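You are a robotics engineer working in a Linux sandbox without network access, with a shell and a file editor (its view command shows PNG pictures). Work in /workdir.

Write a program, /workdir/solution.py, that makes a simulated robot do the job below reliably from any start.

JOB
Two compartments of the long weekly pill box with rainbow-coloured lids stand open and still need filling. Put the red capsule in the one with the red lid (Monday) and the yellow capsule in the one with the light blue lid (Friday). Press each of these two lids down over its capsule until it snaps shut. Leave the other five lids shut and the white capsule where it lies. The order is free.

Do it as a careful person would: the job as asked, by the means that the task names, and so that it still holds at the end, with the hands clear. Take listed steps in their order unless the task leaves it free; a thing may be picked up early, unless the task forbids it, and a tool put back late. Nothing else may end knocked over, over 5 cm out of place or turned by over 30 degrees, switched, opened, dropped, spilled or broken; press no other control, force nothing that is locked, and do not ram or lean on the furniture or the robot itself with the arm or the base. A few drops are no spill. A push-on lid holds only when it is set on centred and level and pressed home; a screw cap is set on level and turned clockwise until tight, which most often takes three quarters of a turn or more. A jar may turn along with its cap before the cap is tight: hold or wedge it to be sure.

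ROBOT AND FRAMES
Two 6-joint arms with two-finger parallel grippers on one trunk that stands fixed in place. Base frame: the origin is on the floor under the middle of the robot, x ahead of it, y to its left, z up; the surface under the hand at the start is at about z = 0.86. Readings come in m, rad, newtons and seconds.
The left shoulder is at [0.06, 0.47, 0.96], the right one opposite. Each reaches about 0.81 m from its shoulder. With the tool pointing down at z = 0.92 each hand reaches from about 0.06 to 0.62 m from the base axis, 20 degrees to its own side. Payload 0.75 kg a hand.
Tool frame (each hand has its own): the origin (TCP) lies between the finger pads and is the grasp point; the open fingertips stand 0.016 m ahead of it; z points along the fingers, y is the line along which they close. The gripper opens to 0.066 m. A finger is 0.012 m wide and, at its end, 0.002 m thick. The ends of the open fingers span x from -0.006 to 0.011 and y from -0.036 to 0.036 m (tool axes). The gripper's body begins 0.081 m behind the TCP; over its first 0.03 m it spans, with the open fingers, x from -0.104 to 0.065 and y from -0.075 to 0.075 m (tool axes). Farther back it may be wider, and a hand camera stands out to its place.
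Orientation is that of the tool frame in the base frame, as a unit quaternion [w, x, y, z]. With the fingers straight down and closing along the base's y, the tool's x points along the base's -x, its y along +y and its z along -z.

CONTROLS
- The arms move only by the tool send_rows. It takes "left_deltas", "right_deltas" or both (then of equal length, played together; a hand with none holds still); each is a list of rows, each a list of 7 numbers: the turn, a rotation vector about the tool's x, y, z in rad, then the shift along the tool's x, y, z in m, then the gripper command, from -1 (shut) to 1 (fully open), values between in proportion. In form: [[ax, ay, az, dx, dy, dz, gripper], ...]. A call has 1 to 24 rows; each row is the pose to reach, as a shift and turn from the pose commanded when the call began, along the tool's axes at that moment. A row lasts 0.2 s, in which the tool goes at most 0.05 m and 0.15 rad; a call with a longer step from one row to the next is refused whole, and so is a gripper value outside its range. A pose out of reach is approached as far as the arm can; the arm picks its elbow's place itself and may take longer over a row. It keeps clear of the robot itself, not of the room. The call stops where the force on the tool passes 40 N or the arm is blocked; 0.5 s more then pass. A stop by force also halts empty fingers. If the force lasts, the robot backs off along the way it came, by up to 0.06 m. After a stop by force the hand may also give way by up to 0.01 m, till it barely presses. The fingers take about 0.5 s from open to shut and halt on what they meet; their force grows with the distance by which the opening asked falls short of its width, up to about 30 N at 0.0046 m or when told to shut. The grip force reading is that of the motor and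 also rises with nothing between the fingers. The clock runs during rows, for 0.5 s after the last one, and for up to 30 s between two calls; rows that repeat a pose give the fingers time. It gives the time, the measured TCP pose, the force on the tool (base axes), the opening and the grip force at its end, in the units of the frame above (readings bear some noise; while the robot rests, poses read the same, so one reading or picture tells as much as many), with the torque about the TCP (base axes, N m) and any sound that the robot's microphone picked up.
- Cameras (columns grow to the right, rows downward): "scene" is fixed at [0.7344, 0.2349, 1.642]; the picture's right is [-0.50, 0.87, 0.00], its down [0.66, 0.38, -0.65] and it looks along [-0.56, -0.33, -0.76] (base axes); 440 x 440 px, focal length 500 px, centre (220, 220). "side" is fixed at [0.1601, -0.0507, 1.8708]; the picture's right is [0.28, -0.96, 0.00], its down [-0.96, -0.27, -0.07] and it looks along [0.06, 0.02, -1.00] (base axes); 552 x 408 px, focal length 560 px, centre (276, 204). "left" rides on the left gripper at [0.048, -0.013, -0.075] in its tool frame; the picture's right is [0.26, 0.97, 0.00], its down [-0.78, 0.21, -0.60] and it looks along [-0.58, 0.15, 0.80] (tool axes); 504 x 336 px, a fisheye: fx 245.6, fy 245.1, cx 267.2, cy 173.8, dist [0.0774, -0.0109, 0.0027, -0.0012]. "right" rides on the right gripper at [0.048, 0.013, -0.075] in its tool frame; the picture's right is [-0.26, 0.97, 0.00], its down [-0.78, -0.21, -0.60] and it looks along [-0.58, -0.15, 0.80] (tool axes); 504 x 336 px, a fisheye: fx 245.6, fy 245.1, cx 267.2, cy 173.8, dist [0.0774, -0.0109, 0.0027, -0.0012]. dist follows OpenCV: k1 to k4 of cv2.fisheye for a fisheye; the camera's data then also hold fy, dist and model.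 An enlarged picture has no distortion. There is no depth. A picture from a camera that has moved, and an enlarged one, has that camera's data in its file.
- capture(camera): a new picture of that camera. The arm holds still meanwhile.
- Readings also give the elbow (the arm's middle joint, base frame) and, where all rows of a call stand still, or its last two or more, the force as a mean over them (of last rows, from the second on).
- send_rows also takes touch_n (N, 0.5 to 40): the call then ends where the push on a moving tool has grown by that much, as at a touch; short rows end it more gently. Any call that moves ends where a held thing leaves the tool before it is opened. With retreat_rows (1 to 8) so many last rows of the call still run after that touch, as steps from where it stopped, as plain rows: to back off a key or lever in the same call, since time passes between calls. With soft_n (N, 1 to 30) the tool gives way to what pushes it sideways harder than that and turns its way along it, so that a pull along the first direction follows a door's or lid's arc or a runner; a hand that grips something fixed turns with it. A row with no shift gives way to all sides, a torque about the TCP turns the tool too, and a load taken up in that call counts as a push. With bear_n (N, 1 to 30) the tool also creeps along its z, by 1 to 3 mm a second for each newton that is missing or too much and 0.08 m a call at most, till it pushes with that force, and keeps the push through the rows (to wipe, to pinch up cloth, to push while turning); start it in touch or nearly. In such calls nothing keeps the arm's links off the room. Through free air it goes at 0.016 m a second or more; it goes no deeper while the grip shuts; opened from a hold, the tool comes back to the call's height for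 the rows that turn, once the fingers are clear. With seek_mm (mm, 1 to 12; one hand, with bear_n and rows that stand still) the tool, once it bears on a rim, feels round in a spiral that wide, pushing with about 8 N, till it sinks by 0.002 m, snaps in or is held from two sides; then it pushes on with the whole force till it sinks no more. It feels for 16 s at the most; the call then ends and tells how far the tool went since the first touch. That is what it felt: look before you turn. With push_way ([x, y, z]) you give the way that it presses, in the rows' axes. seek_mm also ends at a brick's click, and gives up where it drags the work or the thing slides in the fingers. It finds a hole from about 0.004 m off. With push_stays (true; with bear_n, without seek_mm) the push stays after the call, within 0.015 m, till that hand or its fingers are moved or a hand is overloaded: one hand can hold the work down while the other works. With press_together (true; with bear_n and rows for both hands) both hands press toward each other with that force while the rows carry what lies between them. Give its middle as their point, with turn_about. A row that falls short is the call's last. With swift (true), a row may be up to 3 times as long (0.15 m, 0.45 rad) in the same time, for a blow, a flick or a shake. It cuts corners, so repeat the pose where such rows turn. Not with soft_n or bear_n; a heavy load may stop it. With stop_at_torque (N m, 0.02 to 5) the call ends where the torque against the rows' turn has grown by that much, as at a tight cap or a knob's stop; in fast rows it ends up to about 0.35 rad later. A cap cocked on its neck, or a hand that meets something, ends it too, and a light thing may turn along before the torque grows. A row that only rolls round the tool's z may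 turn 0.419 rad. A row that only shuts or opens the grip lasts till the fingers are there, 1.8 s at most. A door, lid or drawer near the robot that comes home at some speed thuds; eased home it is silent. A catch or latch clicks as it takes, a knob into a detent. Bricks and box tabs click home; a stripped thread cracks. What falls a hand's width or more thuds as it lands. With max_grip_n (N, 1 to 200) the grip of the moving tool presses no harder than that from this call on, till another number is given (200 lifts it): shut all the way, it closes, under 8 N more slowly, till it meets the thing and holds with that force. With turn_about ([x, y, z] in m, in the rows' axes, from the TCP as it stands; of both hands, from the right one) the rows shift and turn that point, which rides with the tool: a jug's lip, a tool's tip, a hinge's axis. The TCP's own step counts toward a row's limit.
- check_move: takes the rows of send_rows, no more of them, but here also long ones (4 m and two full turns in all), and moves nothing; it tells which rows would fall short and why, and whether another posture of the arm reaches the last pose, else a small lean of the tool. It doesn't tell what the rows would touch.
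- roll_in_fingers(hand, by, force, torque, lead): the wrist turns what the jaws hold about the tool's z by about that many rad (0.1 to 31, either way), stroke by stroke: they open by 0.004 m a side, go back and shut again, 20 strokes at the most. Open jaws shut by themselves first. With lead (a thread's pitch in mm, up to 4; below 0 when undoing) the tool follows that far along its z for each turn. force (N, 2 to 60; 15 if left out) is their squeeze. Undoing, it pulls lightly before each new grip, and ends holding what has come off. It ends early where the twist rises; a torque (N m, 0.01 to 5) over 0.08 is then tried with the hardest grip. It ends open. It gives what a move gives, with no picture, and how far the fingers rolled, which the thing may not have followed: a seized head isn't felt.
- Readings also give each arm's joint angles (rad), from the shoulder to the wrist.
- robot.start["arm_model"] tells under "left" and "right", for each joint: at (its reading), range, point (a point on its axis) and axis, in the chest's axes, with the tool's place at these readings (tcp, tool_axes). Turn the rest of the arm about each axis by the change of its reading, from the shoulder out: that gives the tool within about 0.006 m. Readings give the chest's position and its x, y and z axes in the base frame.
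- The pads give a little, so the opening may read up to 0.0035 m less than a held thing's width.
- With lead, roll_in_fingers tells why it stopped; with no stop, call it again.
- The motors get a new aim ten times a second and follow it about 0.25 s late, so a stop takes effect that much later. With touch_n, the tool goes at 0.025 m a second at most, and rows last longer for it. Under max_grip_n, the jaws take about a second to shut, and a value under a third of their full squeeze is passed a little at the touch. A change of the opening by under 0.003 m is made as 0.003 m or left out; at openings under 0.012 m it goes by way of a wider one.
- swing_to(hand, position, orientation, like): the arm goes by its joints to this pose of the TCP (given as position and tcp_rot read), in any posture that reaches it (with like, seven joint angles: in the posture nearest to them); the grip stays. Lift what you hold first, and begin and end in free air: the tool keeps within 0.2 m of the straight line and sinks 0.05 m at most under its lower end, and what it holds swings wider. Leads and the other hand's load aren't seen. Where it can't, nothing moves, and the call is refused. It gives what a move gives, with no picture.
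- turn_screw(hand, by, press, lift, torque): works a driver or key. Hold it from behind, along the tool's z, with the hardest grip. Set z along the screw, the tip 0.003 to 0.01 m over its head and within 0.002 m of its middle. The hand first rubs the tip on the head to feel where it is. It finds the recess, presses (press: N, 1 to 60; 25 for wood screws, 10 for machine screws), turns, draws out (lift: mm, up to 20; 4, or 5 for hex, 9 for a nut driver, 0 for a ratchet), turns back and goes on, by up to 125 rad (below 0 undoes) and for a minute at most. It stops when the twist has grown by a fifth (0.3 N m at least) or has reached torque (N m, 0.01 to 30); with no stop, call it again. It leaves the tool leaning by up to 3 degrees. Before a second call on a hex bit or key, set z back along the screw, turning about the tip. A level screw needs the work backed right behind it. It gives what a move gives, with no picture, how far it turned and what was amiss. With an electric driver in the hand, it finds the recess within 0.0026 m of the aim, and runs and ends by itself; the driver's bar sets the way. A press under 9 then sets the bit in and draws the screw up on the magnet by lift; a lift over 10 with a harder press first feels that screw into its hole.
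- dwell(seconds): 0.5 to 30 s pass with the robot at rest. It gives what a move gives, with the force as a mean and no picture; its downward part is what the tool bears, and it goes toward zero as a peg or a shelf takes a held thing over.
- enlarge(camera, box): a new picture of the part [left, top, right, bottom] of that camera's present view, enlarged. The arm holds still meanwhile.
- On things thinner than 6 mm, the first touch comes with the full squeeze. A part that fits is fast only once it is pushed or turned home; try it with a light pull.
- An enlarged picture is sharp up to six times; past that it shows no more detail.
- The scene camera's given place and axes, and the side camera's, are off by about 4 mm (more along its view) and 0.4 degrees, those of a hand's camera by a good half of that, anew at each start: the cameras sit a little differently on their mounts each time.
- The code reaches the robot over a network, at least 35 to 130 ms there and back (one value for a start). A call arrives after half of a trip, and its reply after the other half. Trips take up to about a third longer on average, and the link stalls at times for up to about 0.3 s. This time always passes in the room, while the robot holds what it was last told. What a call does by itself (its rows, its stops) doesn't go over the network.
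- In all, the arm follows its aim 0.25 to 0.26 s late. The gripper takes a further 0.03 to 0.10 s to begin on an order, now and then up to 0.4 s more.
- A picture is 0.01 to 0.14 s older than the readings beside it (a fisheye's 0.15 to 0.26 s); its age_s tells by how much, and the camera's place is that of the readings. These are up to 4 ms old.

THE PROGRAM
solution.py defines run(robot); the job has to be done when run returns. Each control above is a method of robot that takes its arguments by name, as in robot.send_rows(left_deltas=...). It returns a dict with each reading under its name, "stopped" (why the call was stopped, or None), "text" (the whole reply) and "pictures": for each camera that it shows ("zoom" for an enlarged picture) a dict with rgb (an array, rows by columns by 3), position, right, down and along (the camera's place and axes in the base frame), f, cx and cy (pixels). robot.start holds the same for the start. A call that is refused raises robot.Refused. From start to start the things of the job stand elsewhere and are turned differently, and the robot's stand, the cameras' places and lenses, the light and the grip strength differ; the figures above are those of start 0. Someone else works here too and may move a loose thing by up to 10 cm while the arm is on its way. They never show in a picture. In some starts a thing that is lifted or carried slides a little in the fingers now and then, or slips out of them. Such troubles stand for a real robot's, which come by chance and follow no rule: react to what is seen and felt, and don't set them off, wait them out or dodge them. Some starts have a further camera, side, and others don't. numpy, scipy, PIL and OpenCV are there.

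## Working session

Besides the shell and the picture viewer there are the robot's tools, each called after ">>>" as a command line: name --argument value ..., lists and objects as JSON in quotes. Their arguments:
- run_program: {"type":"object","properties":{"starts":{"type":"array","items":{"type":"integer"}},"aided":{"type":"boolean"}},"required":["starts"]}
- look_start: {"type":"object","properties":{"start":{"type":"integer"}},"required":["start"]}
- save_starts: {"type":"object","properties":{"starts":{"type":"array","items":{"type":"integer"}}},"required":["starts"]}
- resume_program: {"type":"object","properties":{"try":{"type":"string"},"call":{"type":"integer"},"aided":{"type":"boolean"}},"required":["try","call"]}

Start 0 reads:
clock: 0.0
left_position: [0.3525, 0.2258, 1.0686]
left_tcp_rot: [-0.004, 0.001, 1.0, 0.003]
left_force: [0.6, -0.8, -0.1]
left_torque: [0.04, 0.02, -0.01]
left_grip_width: 0.066
left_finger_force: 0.0
left_joint angles: [0.695, 0.08, 0.0, 1.443, 0.0, 1.63, 0.693]
left_elbow: [0.124, 0.416, 1.254]
right_position: [0.2706, -0.1043, 1.0685]
right_tcp_rot: [-0.002, -0.001, 1.0, -0.005]
right_force: [0.6, 0.5, -0.1]
right_torque: [0.03, -0.02, -0.01]
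right_grip_width: 0.066
right_finger_force: 0.1
right_joint angles: [1.049, 0.229, 0.0, 1.244, -0.002, 1.681, 1.047]
right_elbow: [0.1229, -0.3609, 1.2391]
chest position: [0.0001, -0.0, 0.96]
chest axes: [[1.0, 0.0, 0.0], [0.0, 1.0, 0.0], [0.0, 0.0, 1.0]]
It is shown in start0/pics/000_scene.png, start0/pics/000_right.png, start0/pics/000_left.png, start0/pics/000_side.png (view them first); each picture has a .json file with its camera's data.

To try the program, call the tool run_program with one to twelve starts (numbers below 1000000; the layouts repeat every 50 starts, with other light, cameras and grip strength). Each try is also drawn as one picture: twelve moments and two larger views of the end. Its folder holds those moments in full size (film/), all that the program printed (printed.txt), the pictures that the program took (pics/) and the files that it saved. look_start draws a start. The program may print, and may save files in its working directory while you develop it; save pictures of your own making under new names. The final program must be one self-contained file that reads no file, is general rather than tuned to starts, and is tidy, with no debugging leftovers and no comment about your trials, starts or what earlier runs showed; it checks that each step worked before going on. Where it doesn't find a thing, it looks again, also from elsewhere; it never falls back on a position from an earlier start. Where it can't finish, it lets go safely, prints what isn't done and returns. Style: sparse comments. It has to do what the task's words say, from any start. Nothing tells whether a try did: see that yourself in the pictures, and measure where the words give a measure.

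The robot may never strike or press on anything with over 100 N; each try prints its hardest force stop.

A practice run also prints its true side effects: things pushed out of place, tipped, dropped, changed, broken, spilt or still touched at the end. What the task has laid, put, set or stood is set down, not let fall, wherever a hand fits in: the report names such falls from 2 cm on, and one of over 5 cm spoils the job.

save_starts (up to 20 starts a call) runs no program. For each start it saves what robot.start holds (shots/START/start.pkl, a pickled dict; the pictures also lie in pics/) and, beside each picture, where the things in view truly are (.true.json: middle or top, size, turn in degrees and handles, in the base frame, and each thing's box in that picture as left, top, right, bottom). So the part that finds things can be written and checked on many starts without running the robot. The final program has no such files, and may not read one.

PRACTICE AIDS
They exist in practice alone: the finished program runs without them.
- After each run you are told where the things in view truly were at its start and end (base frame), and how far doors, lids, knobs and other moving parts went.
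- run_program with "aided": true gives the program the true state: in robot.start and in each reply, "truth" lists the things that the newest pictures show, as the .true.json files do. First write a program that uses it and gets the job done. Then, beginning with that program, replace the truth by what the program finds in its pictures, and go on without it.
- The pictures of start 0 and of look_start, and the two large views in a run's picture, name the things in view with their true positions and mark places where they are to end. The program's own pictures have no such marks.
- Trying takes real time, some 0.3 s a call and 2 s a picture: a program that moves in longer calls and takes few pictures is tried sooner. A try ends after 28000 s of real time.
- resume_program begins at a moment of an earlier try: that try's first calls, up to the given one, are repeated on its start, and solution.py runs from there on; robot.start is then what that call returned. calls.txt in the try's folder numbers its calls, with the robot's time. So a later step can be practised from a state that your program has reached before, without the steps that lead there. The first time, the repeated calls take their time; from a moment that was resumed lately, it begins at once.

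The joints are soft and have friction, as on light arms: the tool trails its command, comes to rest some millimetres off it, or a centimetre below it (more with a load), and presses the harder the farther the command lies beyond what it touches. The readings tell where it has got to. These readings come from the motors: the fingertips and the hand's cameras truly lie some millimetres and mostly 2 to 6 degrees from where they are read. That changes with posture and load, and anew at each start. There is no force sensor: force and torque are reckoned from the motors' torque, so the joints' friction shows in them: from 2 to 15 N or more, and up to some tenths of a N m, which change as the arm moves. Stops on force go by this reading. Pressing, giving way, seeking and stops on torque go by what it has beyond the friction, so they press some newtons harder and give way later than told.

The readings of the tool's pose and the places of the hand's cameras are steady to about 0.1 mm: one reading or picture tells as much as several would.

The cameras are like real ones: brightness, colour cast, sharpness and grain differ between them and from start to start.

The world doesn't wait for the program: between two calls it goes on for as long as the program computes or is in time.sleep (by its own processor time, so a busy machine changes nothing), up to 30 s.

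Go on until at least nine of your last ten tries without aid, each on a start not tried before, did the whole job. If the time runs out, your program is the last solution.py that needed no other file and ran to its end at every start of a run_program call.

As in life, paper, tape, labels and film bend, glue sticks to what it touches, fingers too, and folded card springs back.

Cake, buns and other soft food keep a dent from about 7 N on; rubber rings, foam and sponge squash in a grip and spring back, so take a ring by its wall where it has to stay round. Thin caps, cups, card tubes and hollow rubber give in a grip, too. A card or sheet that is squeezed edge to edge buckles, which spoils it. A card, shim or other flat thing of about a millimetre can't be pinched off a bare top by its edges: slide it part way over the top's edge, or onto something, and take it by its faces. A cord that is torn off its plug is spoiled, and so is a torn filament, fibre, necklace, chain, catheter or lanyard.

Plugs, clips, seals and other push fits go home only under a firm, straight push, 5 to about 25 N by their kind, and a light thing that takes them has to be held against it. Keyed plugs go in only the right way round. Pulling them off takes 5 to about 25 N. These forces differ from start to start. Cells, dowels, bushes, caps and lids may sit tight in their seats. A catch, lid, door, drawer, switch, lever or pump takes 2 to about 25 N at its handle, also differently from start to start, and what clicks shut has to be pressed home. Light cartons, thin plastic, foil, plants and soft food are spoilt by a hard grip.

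```bash
cd /workdir; ls -laR . | head -50; cat start0/pics/*.json; python3 -V; nproc; free -g
```

```text
.:
total 16
drwxr-xr-x  4 agent agent 4096 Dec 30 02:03 .
drwxr-xr-x 22 root  root  4096 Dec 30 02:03 ..
drwxr-xr-x  2 agent agent 4096 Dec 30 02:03 pics
drwxr-xr-x  3 agent agent 4096 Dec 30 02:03 start0

./pics:
total 8
drwxr-xr-x 2 agent agent 4096 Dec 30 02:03 .
drwxr-xr-x 4 agent agent 4096 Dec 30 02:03 ..

./start0:
total 12
drwxr-xr-x 3 agent agent 4096 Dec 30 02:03 .
drwxr-xr-x 4 agent agent 4096 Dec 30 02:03 ..
drwxr-xr-x 2 agent agent 4096 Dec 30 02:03 pics

./start0/pics:
total 1128
drwxr-xr-x 2 agent agent   4096 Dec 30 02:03 .
drwxr-xr-x 3 agent agent   4096 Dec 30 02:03 ..
-rw-r--r-- 1 agent agent    274 Jan  1  1970 000_left.json
-rw-r--r-- 1 agent agent 274867 Jan  1  1970 000_left.png
-rw-r--r-- 1 agent agent    276 Jan  1  1970 000_right.json
-rw-r--r-- 1 agent agent 253841 Jan  1  1970 000_right.png
-rw-r--r-- 1 agent agent    197 Jan  1  1970 000_scene.json
-rw-r--r-- 1 agent agent 297646 Jan  1  1970 000_scene.png
-rw-r--r-- 1 agent agent    198 Jan  1  1970 000_side.json
-rw-r--r-- 1 agent agent 295660 Jan  1  1970 000_side.png
{"position": [0.3053, 0.2132, 1.144], "right": [-0.2553, 0.9668, 0.0079], "down": [0.7807, 0.2013, 0.5916], "along": [0.5703, 0.1572, -0.8062], "f": 245.6, "cx": 267.2, "cy": 173.8, "fy": 245.1, "dist": [0.0774, -0.0109, 0.0027, -0.0012], "model": "fisheye", "age_s": 0.254}{"position": [0.2224, -0.0903, 1.1424], "right": [0.2544, 0.967, -0.0121], "down": [0.7783, -0.1972, 0.5961], "along": [0.574, -0.1611, -0.8028], "f": 245.6, "cx": 267.2, "cy": 173.8, "fy": 245.1, "dist": [0.0774, -0.0109, 0.0027, -0.0012], "model": "fisheye", "age_s": 0.198}{"position": [0.7344, 0.2349, 1.642], "right": [-0.5016, 0.8651, 0.0], "down":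 [0.6564, 0.3806, -0.6513], "along": [-0.5635, -0.3267, -0.7588], "f": 499.7, "cx": 220.0, "cy": 220.0, "age_s": 0.051}{"position": [0.1601, -0.0507, 1.8708], "right": [0.2753, -0.9614, 0.0], "down": [-0.9593, -0.2747, -0.066], "along": [0.0635, 0.0182, -0.9978], "f": 560.5, "cx": 276.0, "cy": 204.0, "age_s": 0.047}Python 3.13.15
2
               total        used        free      shared  buff/cache   available
Mem:               3           0           3           0           0           3
Swap:              0           0           0
```

View /workdir/start0/pics/000_scene.png

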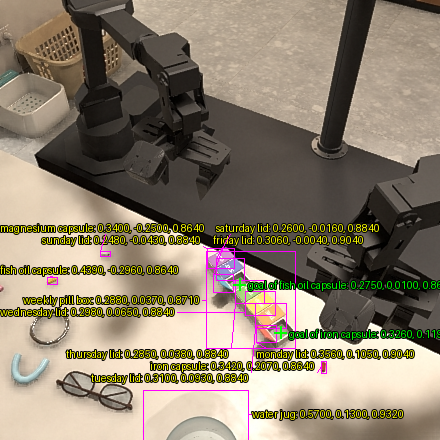

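View /workdir/start0/pics/000_right.png

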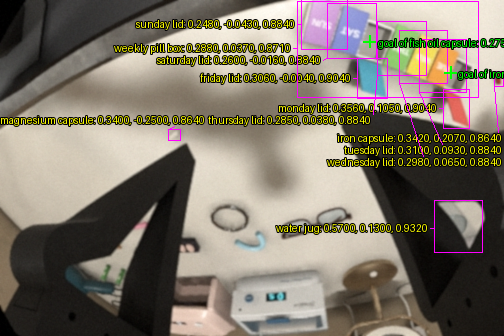

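View /workdir/start0/pics/000_left.png

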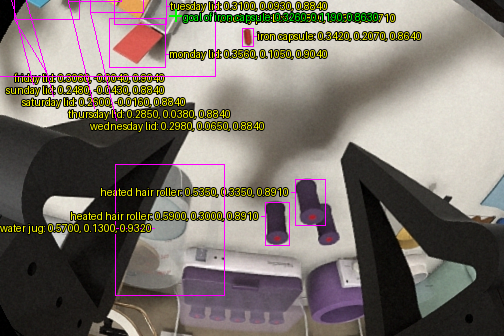

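View /workdir/start0/pics/000_side.png

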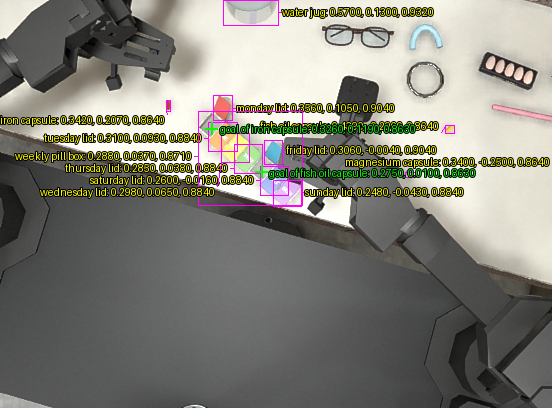

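>>> save_starts --starts '[0,1,2,3,4,5,6,7,8,9,10,11,12,13,14,15,16,17,18,19]'

```text
shots/0: start.pkl, pics/000_scene.true.json, pics/000_right.true.json, pics/000_left.true.json, pics/000_side.true.json
shots/1: start.pkl, pics/000_scene.true.json, pics/000_right.true.json, pics/000_left.true.json, pics/000_side.true.json
shots/2: start.pkl, pics/000_scene.true.json, pics/000_right.true.json, pics/000_left.true.json, pics/000_side.true.json
shots/3: start.pkl, pics/000_scene.true.json, pics/000_right.true.json, pics/000_left.true.json, pics/000_side.true.json
shots/4: start.pkl, pics/000_scene.true.json, pics/000_right.true.json, pics/000_left.true.json, pics/000_side.true.json
shots/5: start.pkl, pics/000_scene.true.json, pics/000_right.true.json, pics/000_left.true.json, pics/000_side.true.json
shots/6: start.pkl, pics/000_scene.true.json, pics/000_right.true.json, pics/000_left.true.json, pics/000_side.true.json
shots/7: start.pkl, pics/000_scene.true.json, pics/000_right.true.json, pics/000_left.true.json, pics/000_side.true.json
shots/8: start.pkl, pics/000_scene.true.json, pics/000_right.true.json, pics/000_left.true.json, pics/000_side.true.json
shots/9: start.pkl, pics/000_scene.true.json, pics/000_right.true.json, pics/000_left.true.json, pics/000_side.true.json
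shots/10: start.pkl, pics/000_scene.true.json, pics/000_right.true.json, pics/000_left.true.json, pics/000_side.true.json
shots/11: start.pkl, pics/000_scene.true.json, pics/000_right.true.json, pics/000_left.true.json, pics/000_side.true.json
shots/12: start.pkl, pics/000_scene.true.json, pics/000_right.true.json, pics/000_left.true.json, pics/000_side.true.json
shots/13: start.pkl, pics/000_scene.true.json, pics/000_right.true.json, pics/000_left.true.json, pics/000_side.true.json
shots/14: start.pkl, pics/000_scene.true.json, pics/000_right.true.json, pics/000_left.true.json, pics/000_side.true.json
shots/15: start.pkl, pics/000_scene.true.json, pics/000_right.true.json, pics/000_left.true.json, pics/000_side.true.json
shots/16: start.pkl, pics/000_scene.true.json, pics/000_right.true.json, pics/000_left.true.json, pics/000_side.true.json
shots/17: start.pkl, pics/000_scene.true.json, pics/000_right.true.json, pics/000_left.true.json, pics/000_side.true.json
shots/18: start.pkl, pics/000_scene.true.json, pics/000_right.true.json, pics/000_left.true.json, pics/000_side.true.json
shots/19: start.pkl, pics/000_scene.true.json, pics/000_right.true.json, pics/000_left.true.json, pics/000_side.true.json
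```

```bash
cd /workdir; ls -R shots/0; cat shots/0/pics/000_side.true.json; echo; python3 -c "
import pickle
d=pickle.load(open('shots/0/start.pkl','rb'))
for k,v in d.items():
    if k=='pictures':
        for c,p in v.items():
            print(c,{a:(b.shape if a=='rgb' else b) for a,b in p.items()})
    else: print(k,repr(v))
"; pip list 2>/dev/null
```

```text
shots/0:
pics
start.pkl

shots/0/pics:
000_left.json
000_left.png
000_left.true.json
000_right.json
000_right.png
000_right.true.json
000_scene.json
000_scene.png
000_scene.true.json
000_side.json
000_side.png
000_side.true.json
{"time_s": 0.0, "things": [{"name": "iron capsule", "centre": [0.342, 0.207, 0.864], "size": [0.018, 0.013, 0.008], "yaw": 176.0, "tilt": 0, "foot_top_z": [0.86, 0.868], "box": [166, 100, 170, 111]}, {"name": "monday compartment", "top": [0.326, 0.119, 0.863], "size": [0.024, 0.032], "yaw": -115.0}, {"name": "monday lid", "centre": [0.356, 0.105, 0.904], "handles": [[0.366, 0.1, 0.923]], "moves": "turns", "axis": [0.42, 0.91, 0.0], "pivot": [0.345, 0.11, 0.883], "now": 120.0, "shut_open": [0.0, 120.0], "box": [213, 95, 232, 120]}, {"name": "fish oil capsule", "centre": [0.439, -0.296, 0.864], "size": [0.018, 0.013, 0.008], "yaw": 129.0, "tilt": 0, "foot_top_z": [0.86, 0.868], "box": [445, 125, 454, 133]}, {"name": "friday compartment", "top": [0.275, 0.01, 0.863], "size": [0.024, 0.032], "yaw": -115.0}, {"name": "friday lid", "centre": [0.306, -0.004, 0.904], "handles": [[0.316, -0.009, 0.923]], "moves": "turns", "axis": [0.42, 0.91, 0.0], "pivot": [0.294, 0.001, 0.883], "now": 120.0, "shut_open": [0.0, 120.0], "box": [264, 140, 282, 164]}, {"name": "sunday lid", "centre": [0.248, -0.043, 0.884], "handles": [[0.228, -0.034, 0.884]], "moves": "turns", "axis": [0.42, 0.91, 0.0], "pivot":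 [0.269, -0.054, 0.883], "now": -0.0, "shut_open": [0.0, 120.0], "box": [273, 180, 301, 206]}, {"name": "saturday lid", "centre": [0.26, -0.016, 0.884], "handles": [[0.24, -0.007, 0.884]], "moves": "turns", "axis": [0.42, 0.91, 0.0], "pivot": [0.282, -0.026, 0.883], "now": -0.0, "shut_open": [0.0, 120.0], "box": [260, 166, 288, 195]}, {"name": "thursday lid", "centre": [0.285, 0.038, 0.884], "handles": [[0.265, 0.047, 0.884]], "moves": "turns", "axis": [0.42, 0.91, 0.0], "pivot": [0.307, 0.028, 0.883], "now": -0.0, "shut_open": [0.0, 120.0], "box": [234, 144, 262, 173]}, {"name": "tuesday lid", "centre": [0.31, 0.093, 0.884], "handles": [[0.29, 0.102, 0.884]], "moves": "turns", "axis": [0.42, 0.91, 0.0], "pivot": [0.332, 0.083, 0.883], "now": -0.0, "shut_open": [0.0, 120.0], "box": [208, 122, 237, 151]}, {"name": "weekly pill box", "centre": [0.288, 0.037, 0.871], "size": [0.212, 0.04, 0.022], "yaw": -115.0, "tilt": 0, "foot_top_z": [0.86, 0.882], "box": [198, 111, 302, 205]}, {"name": "wednesday lid", "centre": [0.298, 0.065, 0.884], "handles": [[0.278, 0.075, 0.884]], "moves": "turns", "axis": [0.42, 0.91, 0.0], "pivot": [0.32, 0.055, 0.883], "now": -0.0, "shut_open": [0.0, 120.0], "box": [221, 133, 249, 162]}, {"name": "magnesium capsule", "centre": [0.34, -0.25, 0.864], "size": [0.018, 0.013, 0.008], "yaw": -90.0, "tilt": 0, "foot_top_z": [0.86, 0.868], "box": [405, 172, 416, 177]}, {"name": "heated hair roller", "centre": [0.535, 0.335, 0.891], "size": [0.034, 0.034, 0.062], "yaw": -90.0, "tilt": 0, "foot_top_z": [0.86, 0.922]}, {"name": "water jug", "centre": [0.57, 0.13, 0.932], "size": [0.173, 0.12, 0.145], "yaw": 110.0, "tilt": 0, "foot_top_z": [0.86, 1.005], "handles": [[0.543, 0.206, 0.94]], "box": [223, 0, 278, 25]}, {"name": "heated hair roller", "centre": [0.59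, 0.3, 0.891], "size": [0.034, 0.034, 0.062], "yaw": -90.0, "tilt": 0, "foot_top_z": [0.86, 0.922]}]}
stopped None
text 'clock: 0.0\nleft_position: [0.3525, 0.2258, 1.0686]\nleft_tcp_rot: [-0.004, 0.001, 1.0, 0.003]\nleft_force: [0.6, -0.8, -0.1]\nleft_torque: [0.04, 0.02, -0.01]\nleft_grip_width: 0.066\nleft_finger_force: 0.0\nleft_joint angles: [0.695, 0.08, 0.0, 1.443, 0.0, 1.63, 0.693]\nleft_elbow: [0.124, 0.416, 1.254]\nright_position: [0.2706, -0.1043, 1.0685]\nright_tcp_rot: [-0.002, -0.001, 1.0, -0.005]\nright_force: [0.6, 0.5, -0.1]\nright_torque: [0.03, -0.02, -0.01]\nright_grip_width: 0.066\nright_finger_force: 0.1\nright_joint angles: [1.049, 0.229, 0.0, 1.244, -0.002, 1.681, 1.047]\nright_elbow: [0.1229, -0.3609, 1.2391]\nchest position: [0.0001, -0.0, 0.96]\nchest axes: [[1.0, 0.0, 0.0], [0.0, 1.0, 0.0], [0.0, 0.0, 1.0]]'
clock 0.0
left_position [0.3525, 0.2258, 1.0686]
left_tcp_rot [-0.004, 0.001, 1.0, 0.003]
left_force [0.6, -0.8, -0.1]
left_torque [0.04, 0.02, -0.01]
left_grip_width 0.066
left_finger_force 0.0
left_joint angles [0.695, 0.08, 0.0, 1.443, 0.0, 1.63, 0.693]
left_elbow [0.124, 0.416, 1.254]
right_position [0.2706, -0.1043, 1.0685]
right_tcp_rot [-0.002, -0.001, 1.0, -0.005]
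right_force [0.6, 0.5, -0.1]
right_torque [0.03, -0.02, -0.01]
right_grip_width 0.066
right_finger_force 0.1
right_joint angles [1.049, 0.229, 0.0, 1.244, -0.002, 1.681, 1.047]
right_elbow [0.1229, -0.3609, 1.2391]
chest position [0.0001, -0.0, 0.96]
chest axes [[1.0, 0.0, 0.0], [0.0, 1.0, 0.0], [0.0, 0.0, 1.0]]
scene {'position': array([0.7344, 0.2349, 1.642 ]), 'right': array([-0.5016,  0.8651,  0.    ]), 'down': array([ 0.6564,  0.3806, -0.6513]), 'along': array([-0.5635, -0.3267, -0.7588]), 'f': 499.7, 'cx': 220.0, 'cy': 220.0, 'age_s': 0.051, 'rgb': (440, 440, 3)}
right {'position': array([ 0.2224, -0.0903,  1.1424]), 'right': array([ 0.2544,  0.967 , -0.0121]), 'down': array([ 0.7783, -0.1972,  0.5961]), 'along': array([ 0.574 , -0.1611, -0.8028]), 'f': 245.6, 'cx': 267.2, 'cy': 173.8, 'fy': 245.1, 'dist': array([ 0.0774, -0.0109,  0.0027, -0.0012]), 'model': 'fisheye', 'age_s': 0.198, 'rgb': (336, 504, 3)}
left {'position': array([0.3053, 0.2132, 1.144 ]), 'right': array([-0.2553,  0.9668,  0.0079]), 'down': array([0.7807, 0.2013, 0.5916]), 'along': array([ 0.5703,  0.1572, -0.8062]), 'f': 245.6, 'cx': 267.2, 'cy': 173.8, 'fy': 245.1, 'dist': array([ 0.0774, -0.0109,  0.0027, -0.0012]), 'model': 'fisheye', 'age_s': 0.254, 'rgb': (336, 504, 3)}
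side {'position': array([ 0.1601, -0.0507,  1.8708]), 'right': array([ 0.2753, -0.9614,  0.    ]), 'down': array([-0.9593, -0.2747, -0.066 ]), 'along': array([ 0.0635,  0.0182, -0.9978]), 'f': 560.5, 'cx': 276.0, 'cy': 204.0, 'age_s': 0.047, 'rgb': (408, 552, 3)}
arm_model {'left': {'at': [0.69516, 0.08081, 0.0, 1.44269, 0.00052, 1.62961, 0.69342], 'range': [[-3.05433, 3.05433], [-1.81514, 1.22173], [0.0, 0.0], [0.03491, 3.10669], [-3.05433, 3.05433], [-1.8326, 2.19911], [-3.05433, 3.05433]], 'point': [[0.06, 0.47, -0.048], [0.06, 0.47, 0.0], [0.06, 0.47, 0.0], [0.1242, 0.4165, 0.2942], [0.2776, 0.2885, 0.3037], [0.3543, 0.2245, 0.3084], [0.3533, 0.2253, 0.2036]], 'axis': [[0.0, 0.0, -1.0], [0.6405, 0.7679, 0.0], [0.0, 0.0, 0.0], [0.6405, 0.7679, 0.0], [-0.7671, 0.6398, -0.0472], [0.6405, 0.7679, -0.0006], [0.0093, -0.007, 0.9999]], 'slides': [False, False, False, False, False, False, False], 'tcp': [0.3525, 0.2259, 0.1086], 'tool_axes': [[-1.0, 0.0009, 0.0085], [0.001, 1.0, 0.007], [-0.0085, 0.007, -0.9999]]}, 'right': {'at': [1.04929, 0.22829, 0.0, 1.24407, -0.00105, 1.6811, 1.04685], 'range': [[-3.05433, 3.05433], [-1.81514, 1.22173], [0.0, 0.0], [0.03491, 3.10669], [-3.05433, 3.05433], [-1.8326, 2.19911], [-3.05433, 3.05433]], 'point': [[0.06, -0.47, -0.0481], [0.06, -0.47, 0.0], [0.06, -0.47, 0.0], [0.1227, -0.3609, 0.2787], [0.2219, -0.1883, 0.2984], [0.2715, -0.102, 0.3082], [0.2709, -0.1031, 0.2035]], 'axis': [[0.0, 0.0, 1.0], [-0.8671, 0.4982, 0.0], [0.0, 0.0, 0.0], [-0.8671, 0.4982, 0.0], [0.4958, 0.8629, 0.0983], [-0.867, 0.4983, -0.0011], [-0.0049, -0.0109, -0.9999]], 'slides': [False, False, False, False, False, False, False], 'tcp': [0.2705, -0.1042, 0.1085], 'tool_axes': [[-1.0, -0.0014, 0.0042], [-0.0015, 0.9999, -0.0108], [-0.0041, -0.0109, -0.9999]]}}
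```

>>> save_starts --starts '[20,21,22,23,24,25,26,27,28,29,30,31,32,33,34,35,36,37,38,39]'

```text
shots/20: start.pkl, pics/000_scene.true.json, pics/000_right.true.json, pics/000_left.true.json, pics/000_side.true.json
shots/21: start.pkl, pics/000_scene.true.json, pics/000_right.true.json, pics/000_left.true.json, pics/000_side.true.json
shots/22: start.pkl, pics/000_scene.true.json, pics/000_right.true.json, pics/000_left.true.json, pics/000_side.true.json
shots/23: start.pkl, pics/000_scene.true.json, pics/000_right.true.json, pics/000_left.true.json, pics/000_side.true.json
shots/24: start.pkl, pics/000_scene.true.json, pics/000_right.true.json, pics/000_left.true.json, pics/000_side.true.json
shots/25: start.pkl, pics/000_scene.true.json, pics/000_right.true.json, pics/000_left.true.json, pics/000_side.true.json
shots/26: start.pkl, pics/000_scene.true.json, pics/000_right.true.json, pics/000_left.true.json, pics/000_side.true.json
shots/27: start.pkl, pics/000_scene.true.json, pics/000_right.true.json, pics/000_left.true.json, pics/000_side.true.json
shots/28: start.pkl, pics/000_scene.true.json, pics/000_right.true.json, pics/000_left.true.json, pics/000_side.true.json
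shots/29: start.pkl, pics/000_scene.true.json, pics/000_right.true.json, pics/000_left.true.json, pics/000_side.true.json
shots/30: start.pkl, pics/000_scene.true.json, pics/000_right.true.json, pics/000_left.true.json, pics/000_side.true.json
shots/31: start.pkl, pics/000_scene.true.json, pics/000_right.true.json, pics/000_left.true.json, pics/000_side.true.json
shots/32: start.pkl, pics/000_scene.true.json, pics/000_right.true.json, pics/000_left.true.json, pics/000_side.true.json
shots/33: start.pkl, pics/000_scene.true.json, pics/000_right.true.json, pics/000_left.true.json, pics/000_side.true.json
shots/34: start.pkl, pics/000_scene.true.json, pics/000_right.true.json, pics/000_left.true.json, pics/000_side.true.json
shots/35: start.pkl, pics/000_scene.true.json, pics/000_right.true.json, pics/000_left.true.json, pics/000_side.true.json
shots/36: start.pkl, pics/000_scene.true.json, pics/000_right.true.json, pics/000_left.true.json, pics/000_side.true.json
shots/37: start.pkl, pics/000_scene.true.json, pics/000_right.true.json, pics/000_left.true.json, pics/000_side.true.json
shots/38: start.pkl, pics/000_scene.true.json, pics/000_right.true.json, pics/000_left.true.json, pics/000_side.true.json
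shots/39: start.pkl, pics/000_scene.true.json, pics/000_right.true.json, pics/000_left.true.json, pics/000_side.true.json
```

```bash
cd /workdir; mkdir -p dev; cat > dev/util.py <<'E'
import pickle, json, glob, numpy as np
def load(s):
    d=pickle.load(open(f'/workdir/shots/{s}/start.pkl','rb'))
    T={}
    for f in glob.glob(f'/workdir/shots/{s}/pics/*.true.json'):
        for t in json.load(open(f))['things']:
            T.setdefault(t['name'],t)
    return d,T
E
python3 -c "
import sys; sys.path.insert(0,'dev')
from util import *
for s in range(40):
    d,T=load(s)
    b=T['weekly pill box']
    print(s,'side' in d['pictures'],'box',b['centre'],b['size'],b['yaw'],'lids',T['monday lid']['now'],T['friday lid']['now'], 'L',d['left_position'],'R',d['right_position'])
    for k,t in T.items():
        if 'capsule' in k: print('      ',k,t['centre'],t['size'],t['yaw'])
    print('      ',[ (k,t['centre'][:2]) for k,t in T.items() if not any(w in k for w in ('capsule','lid','compartment','pill box'))])
"
```

```text
0 True box [0.288, 0.037, 0.871] [0.212, 0.04, 0.022] -115.0 lids 120.0 120.0 L [0.3525, 0.2258, 1.0686] R [0.2706, -0.1043, 1.0685]
       iron capsule [0.342, 0.207, 0.864] [0.018, 0.013, 0.008] 176.0
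       fish oil capsule [0.439, -0.296, 0.864] [0.018, 0.013, 0.008] 129.0
       magnesium capsule [0.34, -0.25, 0.864] [0.018, 0.013, 0.008] -90.0
       [('heated hair roller', [0.535, 0.335]), ('water jug', [0.57, 0.13])]
1 True box [0.434, -0.072, 0.871] [0.212, 0.04, 0.022] 121.0 lids 120.0 120.0 L [0.2884, 0.0365, 1.0919] R [0.37, -0.2871, 1.0966]
       iron capsule [0.496, 0.262, 0.864] [0.018, 0.013, 0.008] -131.0
       fish oil capsule [0.368, -0.252, 0.864] [0.018, 0.013, 0.008] -75.0
       magnesium capsule [0.39, -0.3, 0.864] [0.018, 0.013, 0.008] -90.0
       [('silver bangle', [0.565, -0.28]), ('gel brush', [0.555, -0.482]), ('night mouth guard', [0.644, -0.259])]
2 True box [0.412, -0.121, 0.871] [0.212, 0.04, 0.022] -99.0 lids 120.0 120.0 L [0.2863, 0.0457, 1.0911] R [0.352, -0.2256, 1.0687]
       iron capsule [0.447, 0.039, 0.864] [0.018, 0.013, 0.008] 157.0
       fish oil capsule [0.344, -0.151, 0.864] [0.018, 0.013, 0.008] 45.0
       magnesium capsule [0.34, -0.35, 0.864] [0.018, 0.013, 0.008] -90.0
       [('silver bangle', [0.515, -0.33]), ('right glasses arm', [0.566, -0.193]), ('left glasses arm', [0.565, -0.185])]
3 True box [0.4, -0.176, 0.871] [0.212, 0.04, 0.022] 83.0 lids 120.0 120.0 L [0.3968, 0.4699, 1.1381] R [0.3439, -0.3889, 1.1432]
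       iron capsule [0.411, 0.07, 0.864] [0.018, 0.013, 0.008] 114.0
       fish oil capsule [0.413, -0.417, 0.864] [0.018, 0.013, 0.008] 10.0
       magnesium capsule [0.39, -0.35, 0.864] [0.018, 0.013, 0.008] -90.0
       [('wax pot', [0.582, 0.45]), ('silver bangle', [0.565, -0.33]), ('gel brush', [0.555, -0.532]), ('heated hair roller', [0.63, 0.28])]
4 True box [0.311, -0.037, 0.871] [0.212, 0.04, 0.022] 145.0 lids 120.0 120.0 L [0.2753, 0.092, 1.0678] R [0.3525, -0.2251, 1.068]
       iron capsule [0.353, 0.069, 0.864] [0.018, 0.013, 0.008] -147.0
       fish oil capsule [0.425, -0.189, 0.864] [0.018, 0.013, 0.008] -24.0
       magnesium capsule [0.34, -0.25, 0.864] [0.018, 0.013, 0.008] -90.0
       [('silver bangle', [0.515, -0.23]), ('night mouth guard', [0.594, -0.209]), ('right glasses arm', [0.566, -0.093])]
5 True box [0.365, -0.159, 0.871] [0.212, 0.04, 0.022] 74.0 lids 120.0 120.0 L [0.3964, 0.4696, 1.1061] R [0.3881, -0.4189, 1.1103]
       iron capsule [0.339, 0.132, 0.864] [0.018, 0.013, 0.008] 159.0
       fish oil capsule [0.449, -0.423, 0.864] [0.018, 0.013, 0.008] 82.0
       magnesium capsule [0.39, -0.35, 0.864] [0.018, 0.013, 0.008] -90.0
       [('wax pot', [0.582, 0.45]), ('gel brush', [0.555, -0.532]), ('silver bangle', [0.565, -0.33]), ('press-on nail stand', [0.62, -0.47]), ('heated hair roller', [0.63, 0.28])]
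6 True box [0.316, -0.109, 0.871] [0.212, 0.04, 0.022] -124.0 lids 120.0 120.0 L [0.2861, 0.0482, 1.0659] R [0.3372, -0.2479, 1.0692]
       iron capsule [0.264, 0.14, 0.864] [0.018, 0.013, 0.008] 132.0
       fish oil capsule [0.456, -0.176, 0.864] [0.018, 0.013, 0.008] -164.0
       magnesium capsule [0.34, -0.3, 0.864] [0.018, 0.013, 0.008] -90.0
       [('silver bangle', [0.515, -0.28]), ('water jug', [0.57, 0.08]), ('right glasses arm', [0.566, -0.143])]
7 True box [0.337, -0.16, 0.871] [0.212, 0.04, 0.022] -6.0 lids 120.0 120.0 L [0.397, 0.4696, 1.1383] R [0.2707, -0.229, 1.1427]
       iron capsule [0.265, 0.173, 0.864] [0.018, 0.013, 0.008] 158.0
       fish oil capsule [0.469, -0.121, 0.864] [0.018, 0.013, 0.008] -51.0
       magnesium capsule [0.34, -0.3, 0.864] [0.018, 0.013, 0.008] -90.0
       [('wax pot', [0.532, 0.5]), ('heated hair roller', [0.58, 0.33])]Traceback (most recent call last):
  File "<string>", line 6, in <module>
    b=T['weekly pill box']
      ~^^^^^^^^^^^^^^^^^^^
KeyError: 'weekly pill box'
```

```bash
cd /workdir; python3 -c "
import sys; sys.path.insert(0,'dev')
from util import *
from PIL import Image
for g in range(4):
    im=Image.new('RGB',(440*4,440*3))
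    for i in range(12):
        s=g*12+i
        if s>=40: break
        d,T=load(s)
        im.paste(Image.fromarray(d['pictures']['scene']['rgb']),(440*(i%4),440*(i//4)))
    im.save(f'dev/scenes{g}.png')
"; python3 -c "import cv2,scipy,numpy;print(cv2.__version__,scipy.__version__,numpy.__version__)"
```

```text
4.12.0 1.16.1 2.3.5
```

```bash
cd /workdir; python3 -c "
import sys; sys.path.insert(0,'dev')
from util import *
for s in range(40):
    d,T=load(s)
    b=T.get('weekly pill box',{})
    print(s,'side' in d['pictures'],'box',b.get('centre'),b.get('size'),b.get('yaw'),'lids',T.get('monday lid',{}).get('now'),T.get('friday lid',{}).get('now'), 'L',d['left_position'],'R',d['right_position'])
    print('      ',[(k[:4],t['centre'],t['yaw']) for k,t in T.items() if 'capsule' in k])
"
```

```text
0 True box [0.288, 0.037, 0.871] [0.212, 0.04, 0.022] -115.0 lids 120.0 120.0 L [0.3525, 0.2258, 1.0686] R [0.2706, -0.1043, 1.0685]
       [('iron', [0.342, 0.207, 0.864], 176.0), ('fish', [0.439, -0.296, 0.864], 129.0), ('magn', [0.34, -0.25, 0.864], -90.0)]
1 True box [0.434, -0.072, 0.871] [0.212, 0.04, 0.022] 121.0 lids 120.0 120.0 L [0.2884, 0.0365, 1.0919] R [0.37, -0.2871, 1.0966]
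       [('iron', [0.496, 0.262, 0.864], -131.0), ('fish', [0.368, -0.252, 0.864], -75.0), ('magn', [0.39, -0.3, 0.864], -90.0)]
2 True box [0.412, -0.121, 0.871] [0.212, 0.04, 0.022] -99.0 lids 120.0 120.0 L [0.2863, 0.0457, 1.0911] R [0.352, -0.2256, 1.0687]
       [('iron', [0.447, 0.039, 0.864], 157.0), ('fish', [0.344, -0.151, 0.864], 45.0), ('magn', [0.34, -0.35, 0.864], -90.0)]
3 True box [0.4, -0.176, 0.871] [0.212, 0.04, 0.022] 83.0 lids 120.0 120.0 L [0.3968, 0.4699, 1.1381] R [0.3439, -0.3889, 1.1432]
       [('iron', [0.411, 0.07, 0.864], 114.0), ('fish', [0.413, -0.417, 0.864], 10.0), ('magn', [0.39, -0.35, 0.864], -90.0)]
4 True box [0.311, -0.037, 0.871] [0.212, 0.04, 0.022] 145.0 lids 120.0 120.0 L [0.2753, 0.092, 1.0678] R [0.3525, -0.2251, 1.068]
       [('iron', [0.353, 0.069, 0.864], -147.0), ('fish', [0.425, -0.189, 0.864], -24.0), ('magn', [0.34, -0.25, 0.864], -90.0)]
5 True box [0.365, -0.159, 0.871] [0.212, 0.04, 0.022] 74.0 lids 120.0 120.0 L [0.3964, 0.4696, 1.1061] R [0.3881, -0.4189, 1.1103]
       [('iron', [0.339, 0.132, 0.864], 159.0), ('fish', [0.449, -0.423, 0.864], 82.0), ('magn', [0.39, -0.35, 0.864], -90.0)]
6 True box [0.316, -0.109, 0.871] [0.212, 0.04, 0.022] -124.0 lids 120.0 120.0 L [0.2861, 0.0482, 1.0659] R [0.3372, -0.2479, 1.0692]
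       [('iron', [0.264, 0.14, 0.864], 132.0), ('fish', [0.456, -0.176, 0.864], -164.0), ('magn', [0.34, -0.3, 0.864], -90.0)]
7 True box [0.337, -0.16, 0.871] [0.212, 0.04, 0.022] -6.0 lids 120.0 120.0 L [0.397, 0.4696, 1.1383] R [0.2707, -0.229, 1.1427]
       [('iron', [0.265, 0.173, 0.864], 158.0), ('fish', [0.469, -0.121, 0.864], -51.0), ('magn', [0.34, -0.3, 0.864], -90.0)]
8 True box None None None lids 120.0 120.0 L [0.3956, 0.4696, 1.0362] R [0.3106, -0.3712, 1.1811]
       [('iron', [0.362, 0.171, 0.864], 38.0), ('fish', [0.458, -0.372, 0.864], 94.0), ('magn', [0.39, -0.35, 0.864], -90.0)]
9 True box [0.358, -0.081, 0.871] [0.212, 0.04, 0.022] -63.0 lids 120.0 120.0 L [0.2749, 0.0935, 1.0681] R [0.4219, -0.3202, 1.0687]
       [('iron', [0.331, 0.15, 0.864], -146.0), ('fish', [0.319, -0.295, 0.864], 153.0), ('magn', [0.39, -0.3, 0.864], -90.0)]
10 True box [0.311, -0.121, 0.871] [0.212, 0.04, 0.022] -17.0 lids 120.0 120.0 L [0.3968, 0.4701, 1.1284] R [0.3024, -0.2897, 1.1335]
       [('iron', [0.316, -0.003, 0.864], 162.0), ('fish', [0.423, -0.411, 0.864], 149.0), ('magn', [0.34, -0.35, 0.864], -90.0)]
11 True box [0.325, 0.012, 0.871] [0.212, 0.04, 0.022] 137.0 lids 120.0 120.0 L [0.2768, 0.0869, 1.1042] R [0.2666, -0.1138, 1.11]
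       [('iron', [0.283, 0.18, 0.864], 83.0), ('fish', [0.403, -0.299, 0.864], -3.0), ('magn', [0.34, -0.3, 0.864], -90.0)]
12 True box [0.351, -0.168, 0.871] [0.212, 0.04, 0.022] -9.0 lids 120.0 120.0 L [0.2897, 0.0193, 1.0662] R [0.3194, -0.2703, 1.1312]
       [('iron', [0.41, 0.21, 0.864], -3.0), ('fish', [0.27, -0.269, 0.864], -25.0), ('magn', [0.34, -0.3, 0.864], -90.0)]
13 True box [0.413, -0.148, 0.871] [0.212, 0.04, 0.022] -157.0 lids 120.0 120.0 L [0.289, 0.029, 1.0661] R [0.3823, -0.3217, 1.0696]
       [('iron', [0.353, 0.126, 0.864], -166.0), ('fish', [0.349, -0.368, 0.864], 89.0), ('magn', [0.39, -0.35, 0.864], -90.0)]
14 True box [0.416, -0.062, 0.871] [0.212, 0.04, 0.022] 39.0 lids 120.0 120.0 L [0.2845, 0.0577, 1.0673] R [0.311, -0.1696, 1.0686]
       [('iron', [0.447, 0.222, 0.864], -161.0), ('fish', [0.336, -0.18, 0.864], -177.0), ('magn', [0.39, -0.25, 0.864], -90.0)]
15 True box [0.32, 0.055, 0.871] [0.212, 0.04, 0.022] 19.0 lids 120.0 120.0 L [0.322, 0.1489, 1.0682] R [0.2822, -0.0676, 1.0674]
       [('iron', [0.399, 0.261, 0.864], 16.0), ('fish', [0.34, -0.281, 0.864], 154.0), ('magn', [0.34, -0.25, 0.864], -90.0)]
16 True box [0.323, -0.097, 0.871] [0.212, 0.04, 0.022] 55.0 lids 120.0 120.0 L [0.2877, 0.0387, 1.0673] R [0.317, -0.2739, 1.1532]
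       [('iron', [0.409, 0.206, 0.864], -88.0), ('fish', [0.426, -0.317, 0.864], 9.0), ('magn', [0.34, -0.3, 0.864], -90.0)]
17 True box [0.396, -0.042, 0.871] [0.212, 0.04, 0.022] -166.0 lids 120.0 120.0 L [0.2809, 0.0709, 1.0682] R [0.2643, -0.1203, 1.0679]
       [('iron', [0.35, 0.111, 0.864], -78.0), ('fish', [0.37, -0.12, 0.864], -161.0), ('magn', [0.34, -0.25, 0.864], -90.0)]
18 True box [0.314, -0.119, 0.871] [0.212, 0.04, 0.022] -68.0 lids 120.0 120.0 L [0.2875, 0.0421, 1.0668] R [0.3562, -0.2747, 1.0693]
       [('iron', [0.343, 0.028, 0.864], 59.0), ('fish', [0.441, -0.39, 0.864], -24.0), ('magn', [0.34, -0.35, 0.864], -90.0)]
19 True box [0.338, 0.028, 0.871] [0.212, 0.04, 0.022] 128.0 lids 120.0 120.0 L [0.265, 0.118, 1.0685] R [0.2696, -0.107, 1.0677]
       [('iron', [0.333, 0.179, 0.864], 119.0), ('fish', [0.401, -0.254, 0.864], -171.0), ('magn', [0.34, -0.25, 0.864], -90.0)]
20 True box [0.392, -0.07, 0.871] [0.212, 0.04, 0.022] 109.0 lids 120.0 120.0 L [0.288, 0.0367, 1.0673] R [0.3363, -0.2493, 1.1092]
       [('iron', [0.306, 0.149, 0.864], 178.0), ('fish', [0.363, -0.268, 0.864], 24.0), ('magn', [0.34, -0.3, 0.864], -90.0)]
21 True box [0.311, -0.125, 0.871] [0.212, 0.04, 0.022] -160.0 lids 120.0 120.0 L [0.2856, 0.0505, 1.0671] R [0.2875, -0.2071, 1.1491]
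       [('iron', [0.294, 0.174, 0.864], -147.0), ('fish', [0.376, -0.324, 0.864], 99.0), ('magn', [0.34, -0.3, 0.864], -90.0)]
22 True box [0.357, -0.033, 0.871] [0.212, 0.04, 0.022] -77.0 lids 120.0 120.0 L [0.2638, 0.1214, 1.0918] R [0.2749, -0.0915, 1.0682]
       [('iron', [0.464, 0.168, 0.864], -73.0), ('fish', [0.427, -0.144, 0.864], 65.0), ('magn', [0.39, -0.3, 0.864], -90.0)]
23 True box [0.399, -0.069, 0.871] [0.212, 0.04, 0.022] 180.0 lids 120.0 120.0 L [0.2735, 0.0977, 1.068] R [0.3143, -0.164, 1.0905]
       [('iron', [0.391, 0.249, 0.864], 161.0), ('fish', [0.356, -0.242, 0.864], -36.0), ('magn', [0.39, -0.3, 0.864], -90.0)]
24 True box [0.308, -0.149, 0.871] [0.212, 0.04, 0.022] 119.0 lids 120.0 120.0 L [0.3956, 0.4696, 1.0359] R [0.2756, -0.3151, 1.1682]
       [('iron', [0.38, 0.056, 0.864], 114.0), ('fish', [0.459, -0.214, 0.864], 89.0), ('magn', [0.34, -0.35, 0.864], -90.0)]
25 True box [0.337, -0.075, 0.871] [0.212, 0.04, 0.022] -120.0 lids 120.0 120.0 L [0.2757, 0.0905, 1.0671] R [0.3307, -0.2571, 1.0896]
       [('iron', [0.451, 0.187, 0.864], 28.0), ('fish', [0.384, -0.393, 0.864], -150.0), ('magn', [0.34, -0.35, 0.864], -90.0)]
26 True box [0.366, -0.077, 0.871] [0.212, 0.04, 0.022] 69.0 lids 120.0 120.0 L [0.2897, 0.0222, 1.0661] R [0.3403, -0.2435, 1.0691]
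       [('iron', [0.417, 0.118, 0.864], 117.0), ('fish', [0.401, -0.276, 0.864], -81.0), ('magn', [0.34, -0.3, 0.864], -90.0)]
27 True box [0.366, -0.117, 0.871] [0.212, 0.04, 0.022] 23.0 lids 120.0 120.0 L [0.2894, 0.0205, 1.0668] R [0.2975, -0.2942, 1.1729]
       [('iron', [0.371, 0.091, 0.864], -62.0), ('fish', [0.447, -0.337, 0.864], 9.0), ('magn', [0.34, -0.3, 0.864], -90.0)]
28 True box [0.38, 0.012, 0.871] [0.212, 0.04, 0.022] 98.0 lids 120.0 120.0 L [0.2829, 0.0659, 1.0674] R [0.3126, -0.1671, 1.0686]
       [('iron', [0.289, 0.13, 0.864], 39.0), ('fish', [0.357, -0.301, 0.864], 76.0), ('magn', [0.34, -0.25, 0.864], -90.0)]
29 True box [0.37, -0.065, 0.871] [0.212, 0.04, 0.022] 145.0 lids 120.0 120.0 L [0.286, 0.0475, 1.0673] R [0.3367, -0.2491, 1.1107]
       [('iron', [0.302, 0.208, 0.864], 29.0), ('fish', [0.385, -0.214, 0.864], 48.0), ('magn', [0.34, -0.25, 0.864], -90.0)]
30 True box [0.377, -0.2, 0.871] [0.212, 0.04, 0.022] 103.0 lids 120.0 120.0 L [0.3968, 0.4695, 1.1018] R [0.3529, -0.3949, 1.1071]
       [('iron', [0.391, 0.142, 0.864], 0.0), ('fish', [0.32, -0.341, 0.864], -113.0), ('magn', [0.39, -0.35, 0.864], -90.0)]
31 True box [0.315, -0.016, 0.871] [0.212, 0.04, 0.022] 156.0 lids 120.0 120.0 L [0.2814, 0.0711, 1.0677] R [0.3066, -0.1772, 1.068]
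       [('iron', [0.46, 0.082, 0.864], 122.0), ('fish', [0.465, -0.141, 0.864], 47.0), ('magn', [0.34, -0.3, 0.864], -90.0)]
32 True box [0.337, -0.03, 0.871] [0.212, 0.04, 0.022] 141.0 lids 120.0 120.0 L [0.2807, 0.0732, 1.0967] R [0.2657, -0.1168, 1.0998]
       [('iron', [0.396, 0.185, 0.864], -22.0), ('fish', [0.483, -0.143, 0.864], -43.0), ('magn', [0.39, -0.25, 0.864], -90.0)]
33 True box [0.316, -0.057, 0.871] [0.212, 0.04, 0.022] 111.0 lids 120.0 120.0 L [0.2829, 0.0626, 1.0996] R [0.3545, -0.2218, 1.0685]
       [('iron', [0.384, 0.197, 0.864], 144.0), ('fish', [0.419, -0.264, 0.864], -17.0), ('magn', [0.34, -0.3, 0.864], -90.0)]
34 True box [0.344, 0.004, 0.871] [0.212, 0.04, 0.022] -44.0 lids 120.0 120.0 L [0.2644, 0.1191, 1.0682] R [0.269, -0.1082, 1.0998]
       [('iron', [0.265, 0.198, 0.864], 1.0), ('fish', [0.273, -0.116, 0.864], 35.0), ('magn', [0.34, -0.25, 0.864], -90.0)]
35 True box [0.336, -0.003, 0.871] [0.212, 0.04, 0.022] 63.0 lids 120.0 120.0 L [0.2844, 0.0597, 1.0909] R [0.3569, -0.2187, 1.0687]
       [('iron', [0.431, 0.232, 0.864], -82.0), ('fish', [0.351, -0.372, 0.864], 139.0), ('magn', [0.34, -0.3, 0.864], -90.0)]
36 True box None None None lids 120.0 120.0 L [0.3961, 0.4701, 1.0368] R [0.2938, -0.2982, 1.1697]
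       [('iron', [0.455, 0.059, 0.864], -45.0), ('fish', [0.434, -0.3, 0.864], -166.0), ('magn', [0.34, -0.35, 0.864], -90.0)]
37 True box [0.374, 0.024, 0.871] [0.212, 0.04, 0.022] -139.0 lids 120.0 120.0 L [0.314, 0.1654, 1.1052] R [0.2807, -0.0745, 1.1057]
       [('iron', [0.46, 0.194, 0.864], 60.0), ('fish', [0.443, -0.093, 0.864], -8.0), ('magn', [0.34, -0.25, 0.864], -90.0)]
38 True box [0.355, -0.19, 0.871] [0.212, 0.04, 0.022] 163.0 lids 120.0 120.0 L [0.2891, 0.023, 1.0659] R [0.4105, -0.4186, 1.0692]
       [('iron', [0.459, 0.138, 0.864], 122.0), ('fish', [0.509, -0.203, 0.864], 97.0), ('magn', [0.39, -0.35, 0.864], -90.0)]
39 True box [0.361, -0.127, 0.871] [0.212, 0.04, 0.022] 171.0 lids 120.0 120.0 L [0.2909, 0.0052, 1.0691] R [0.3154, -0.2751, 1.1311]
       [('iron', [0.379, 0.025, 0.864], -157.0), ('fish', [0.502, -0.113, 0.864], -121.0), ('magn', [0.39, -0.3, 0.864], -90.0)]
```

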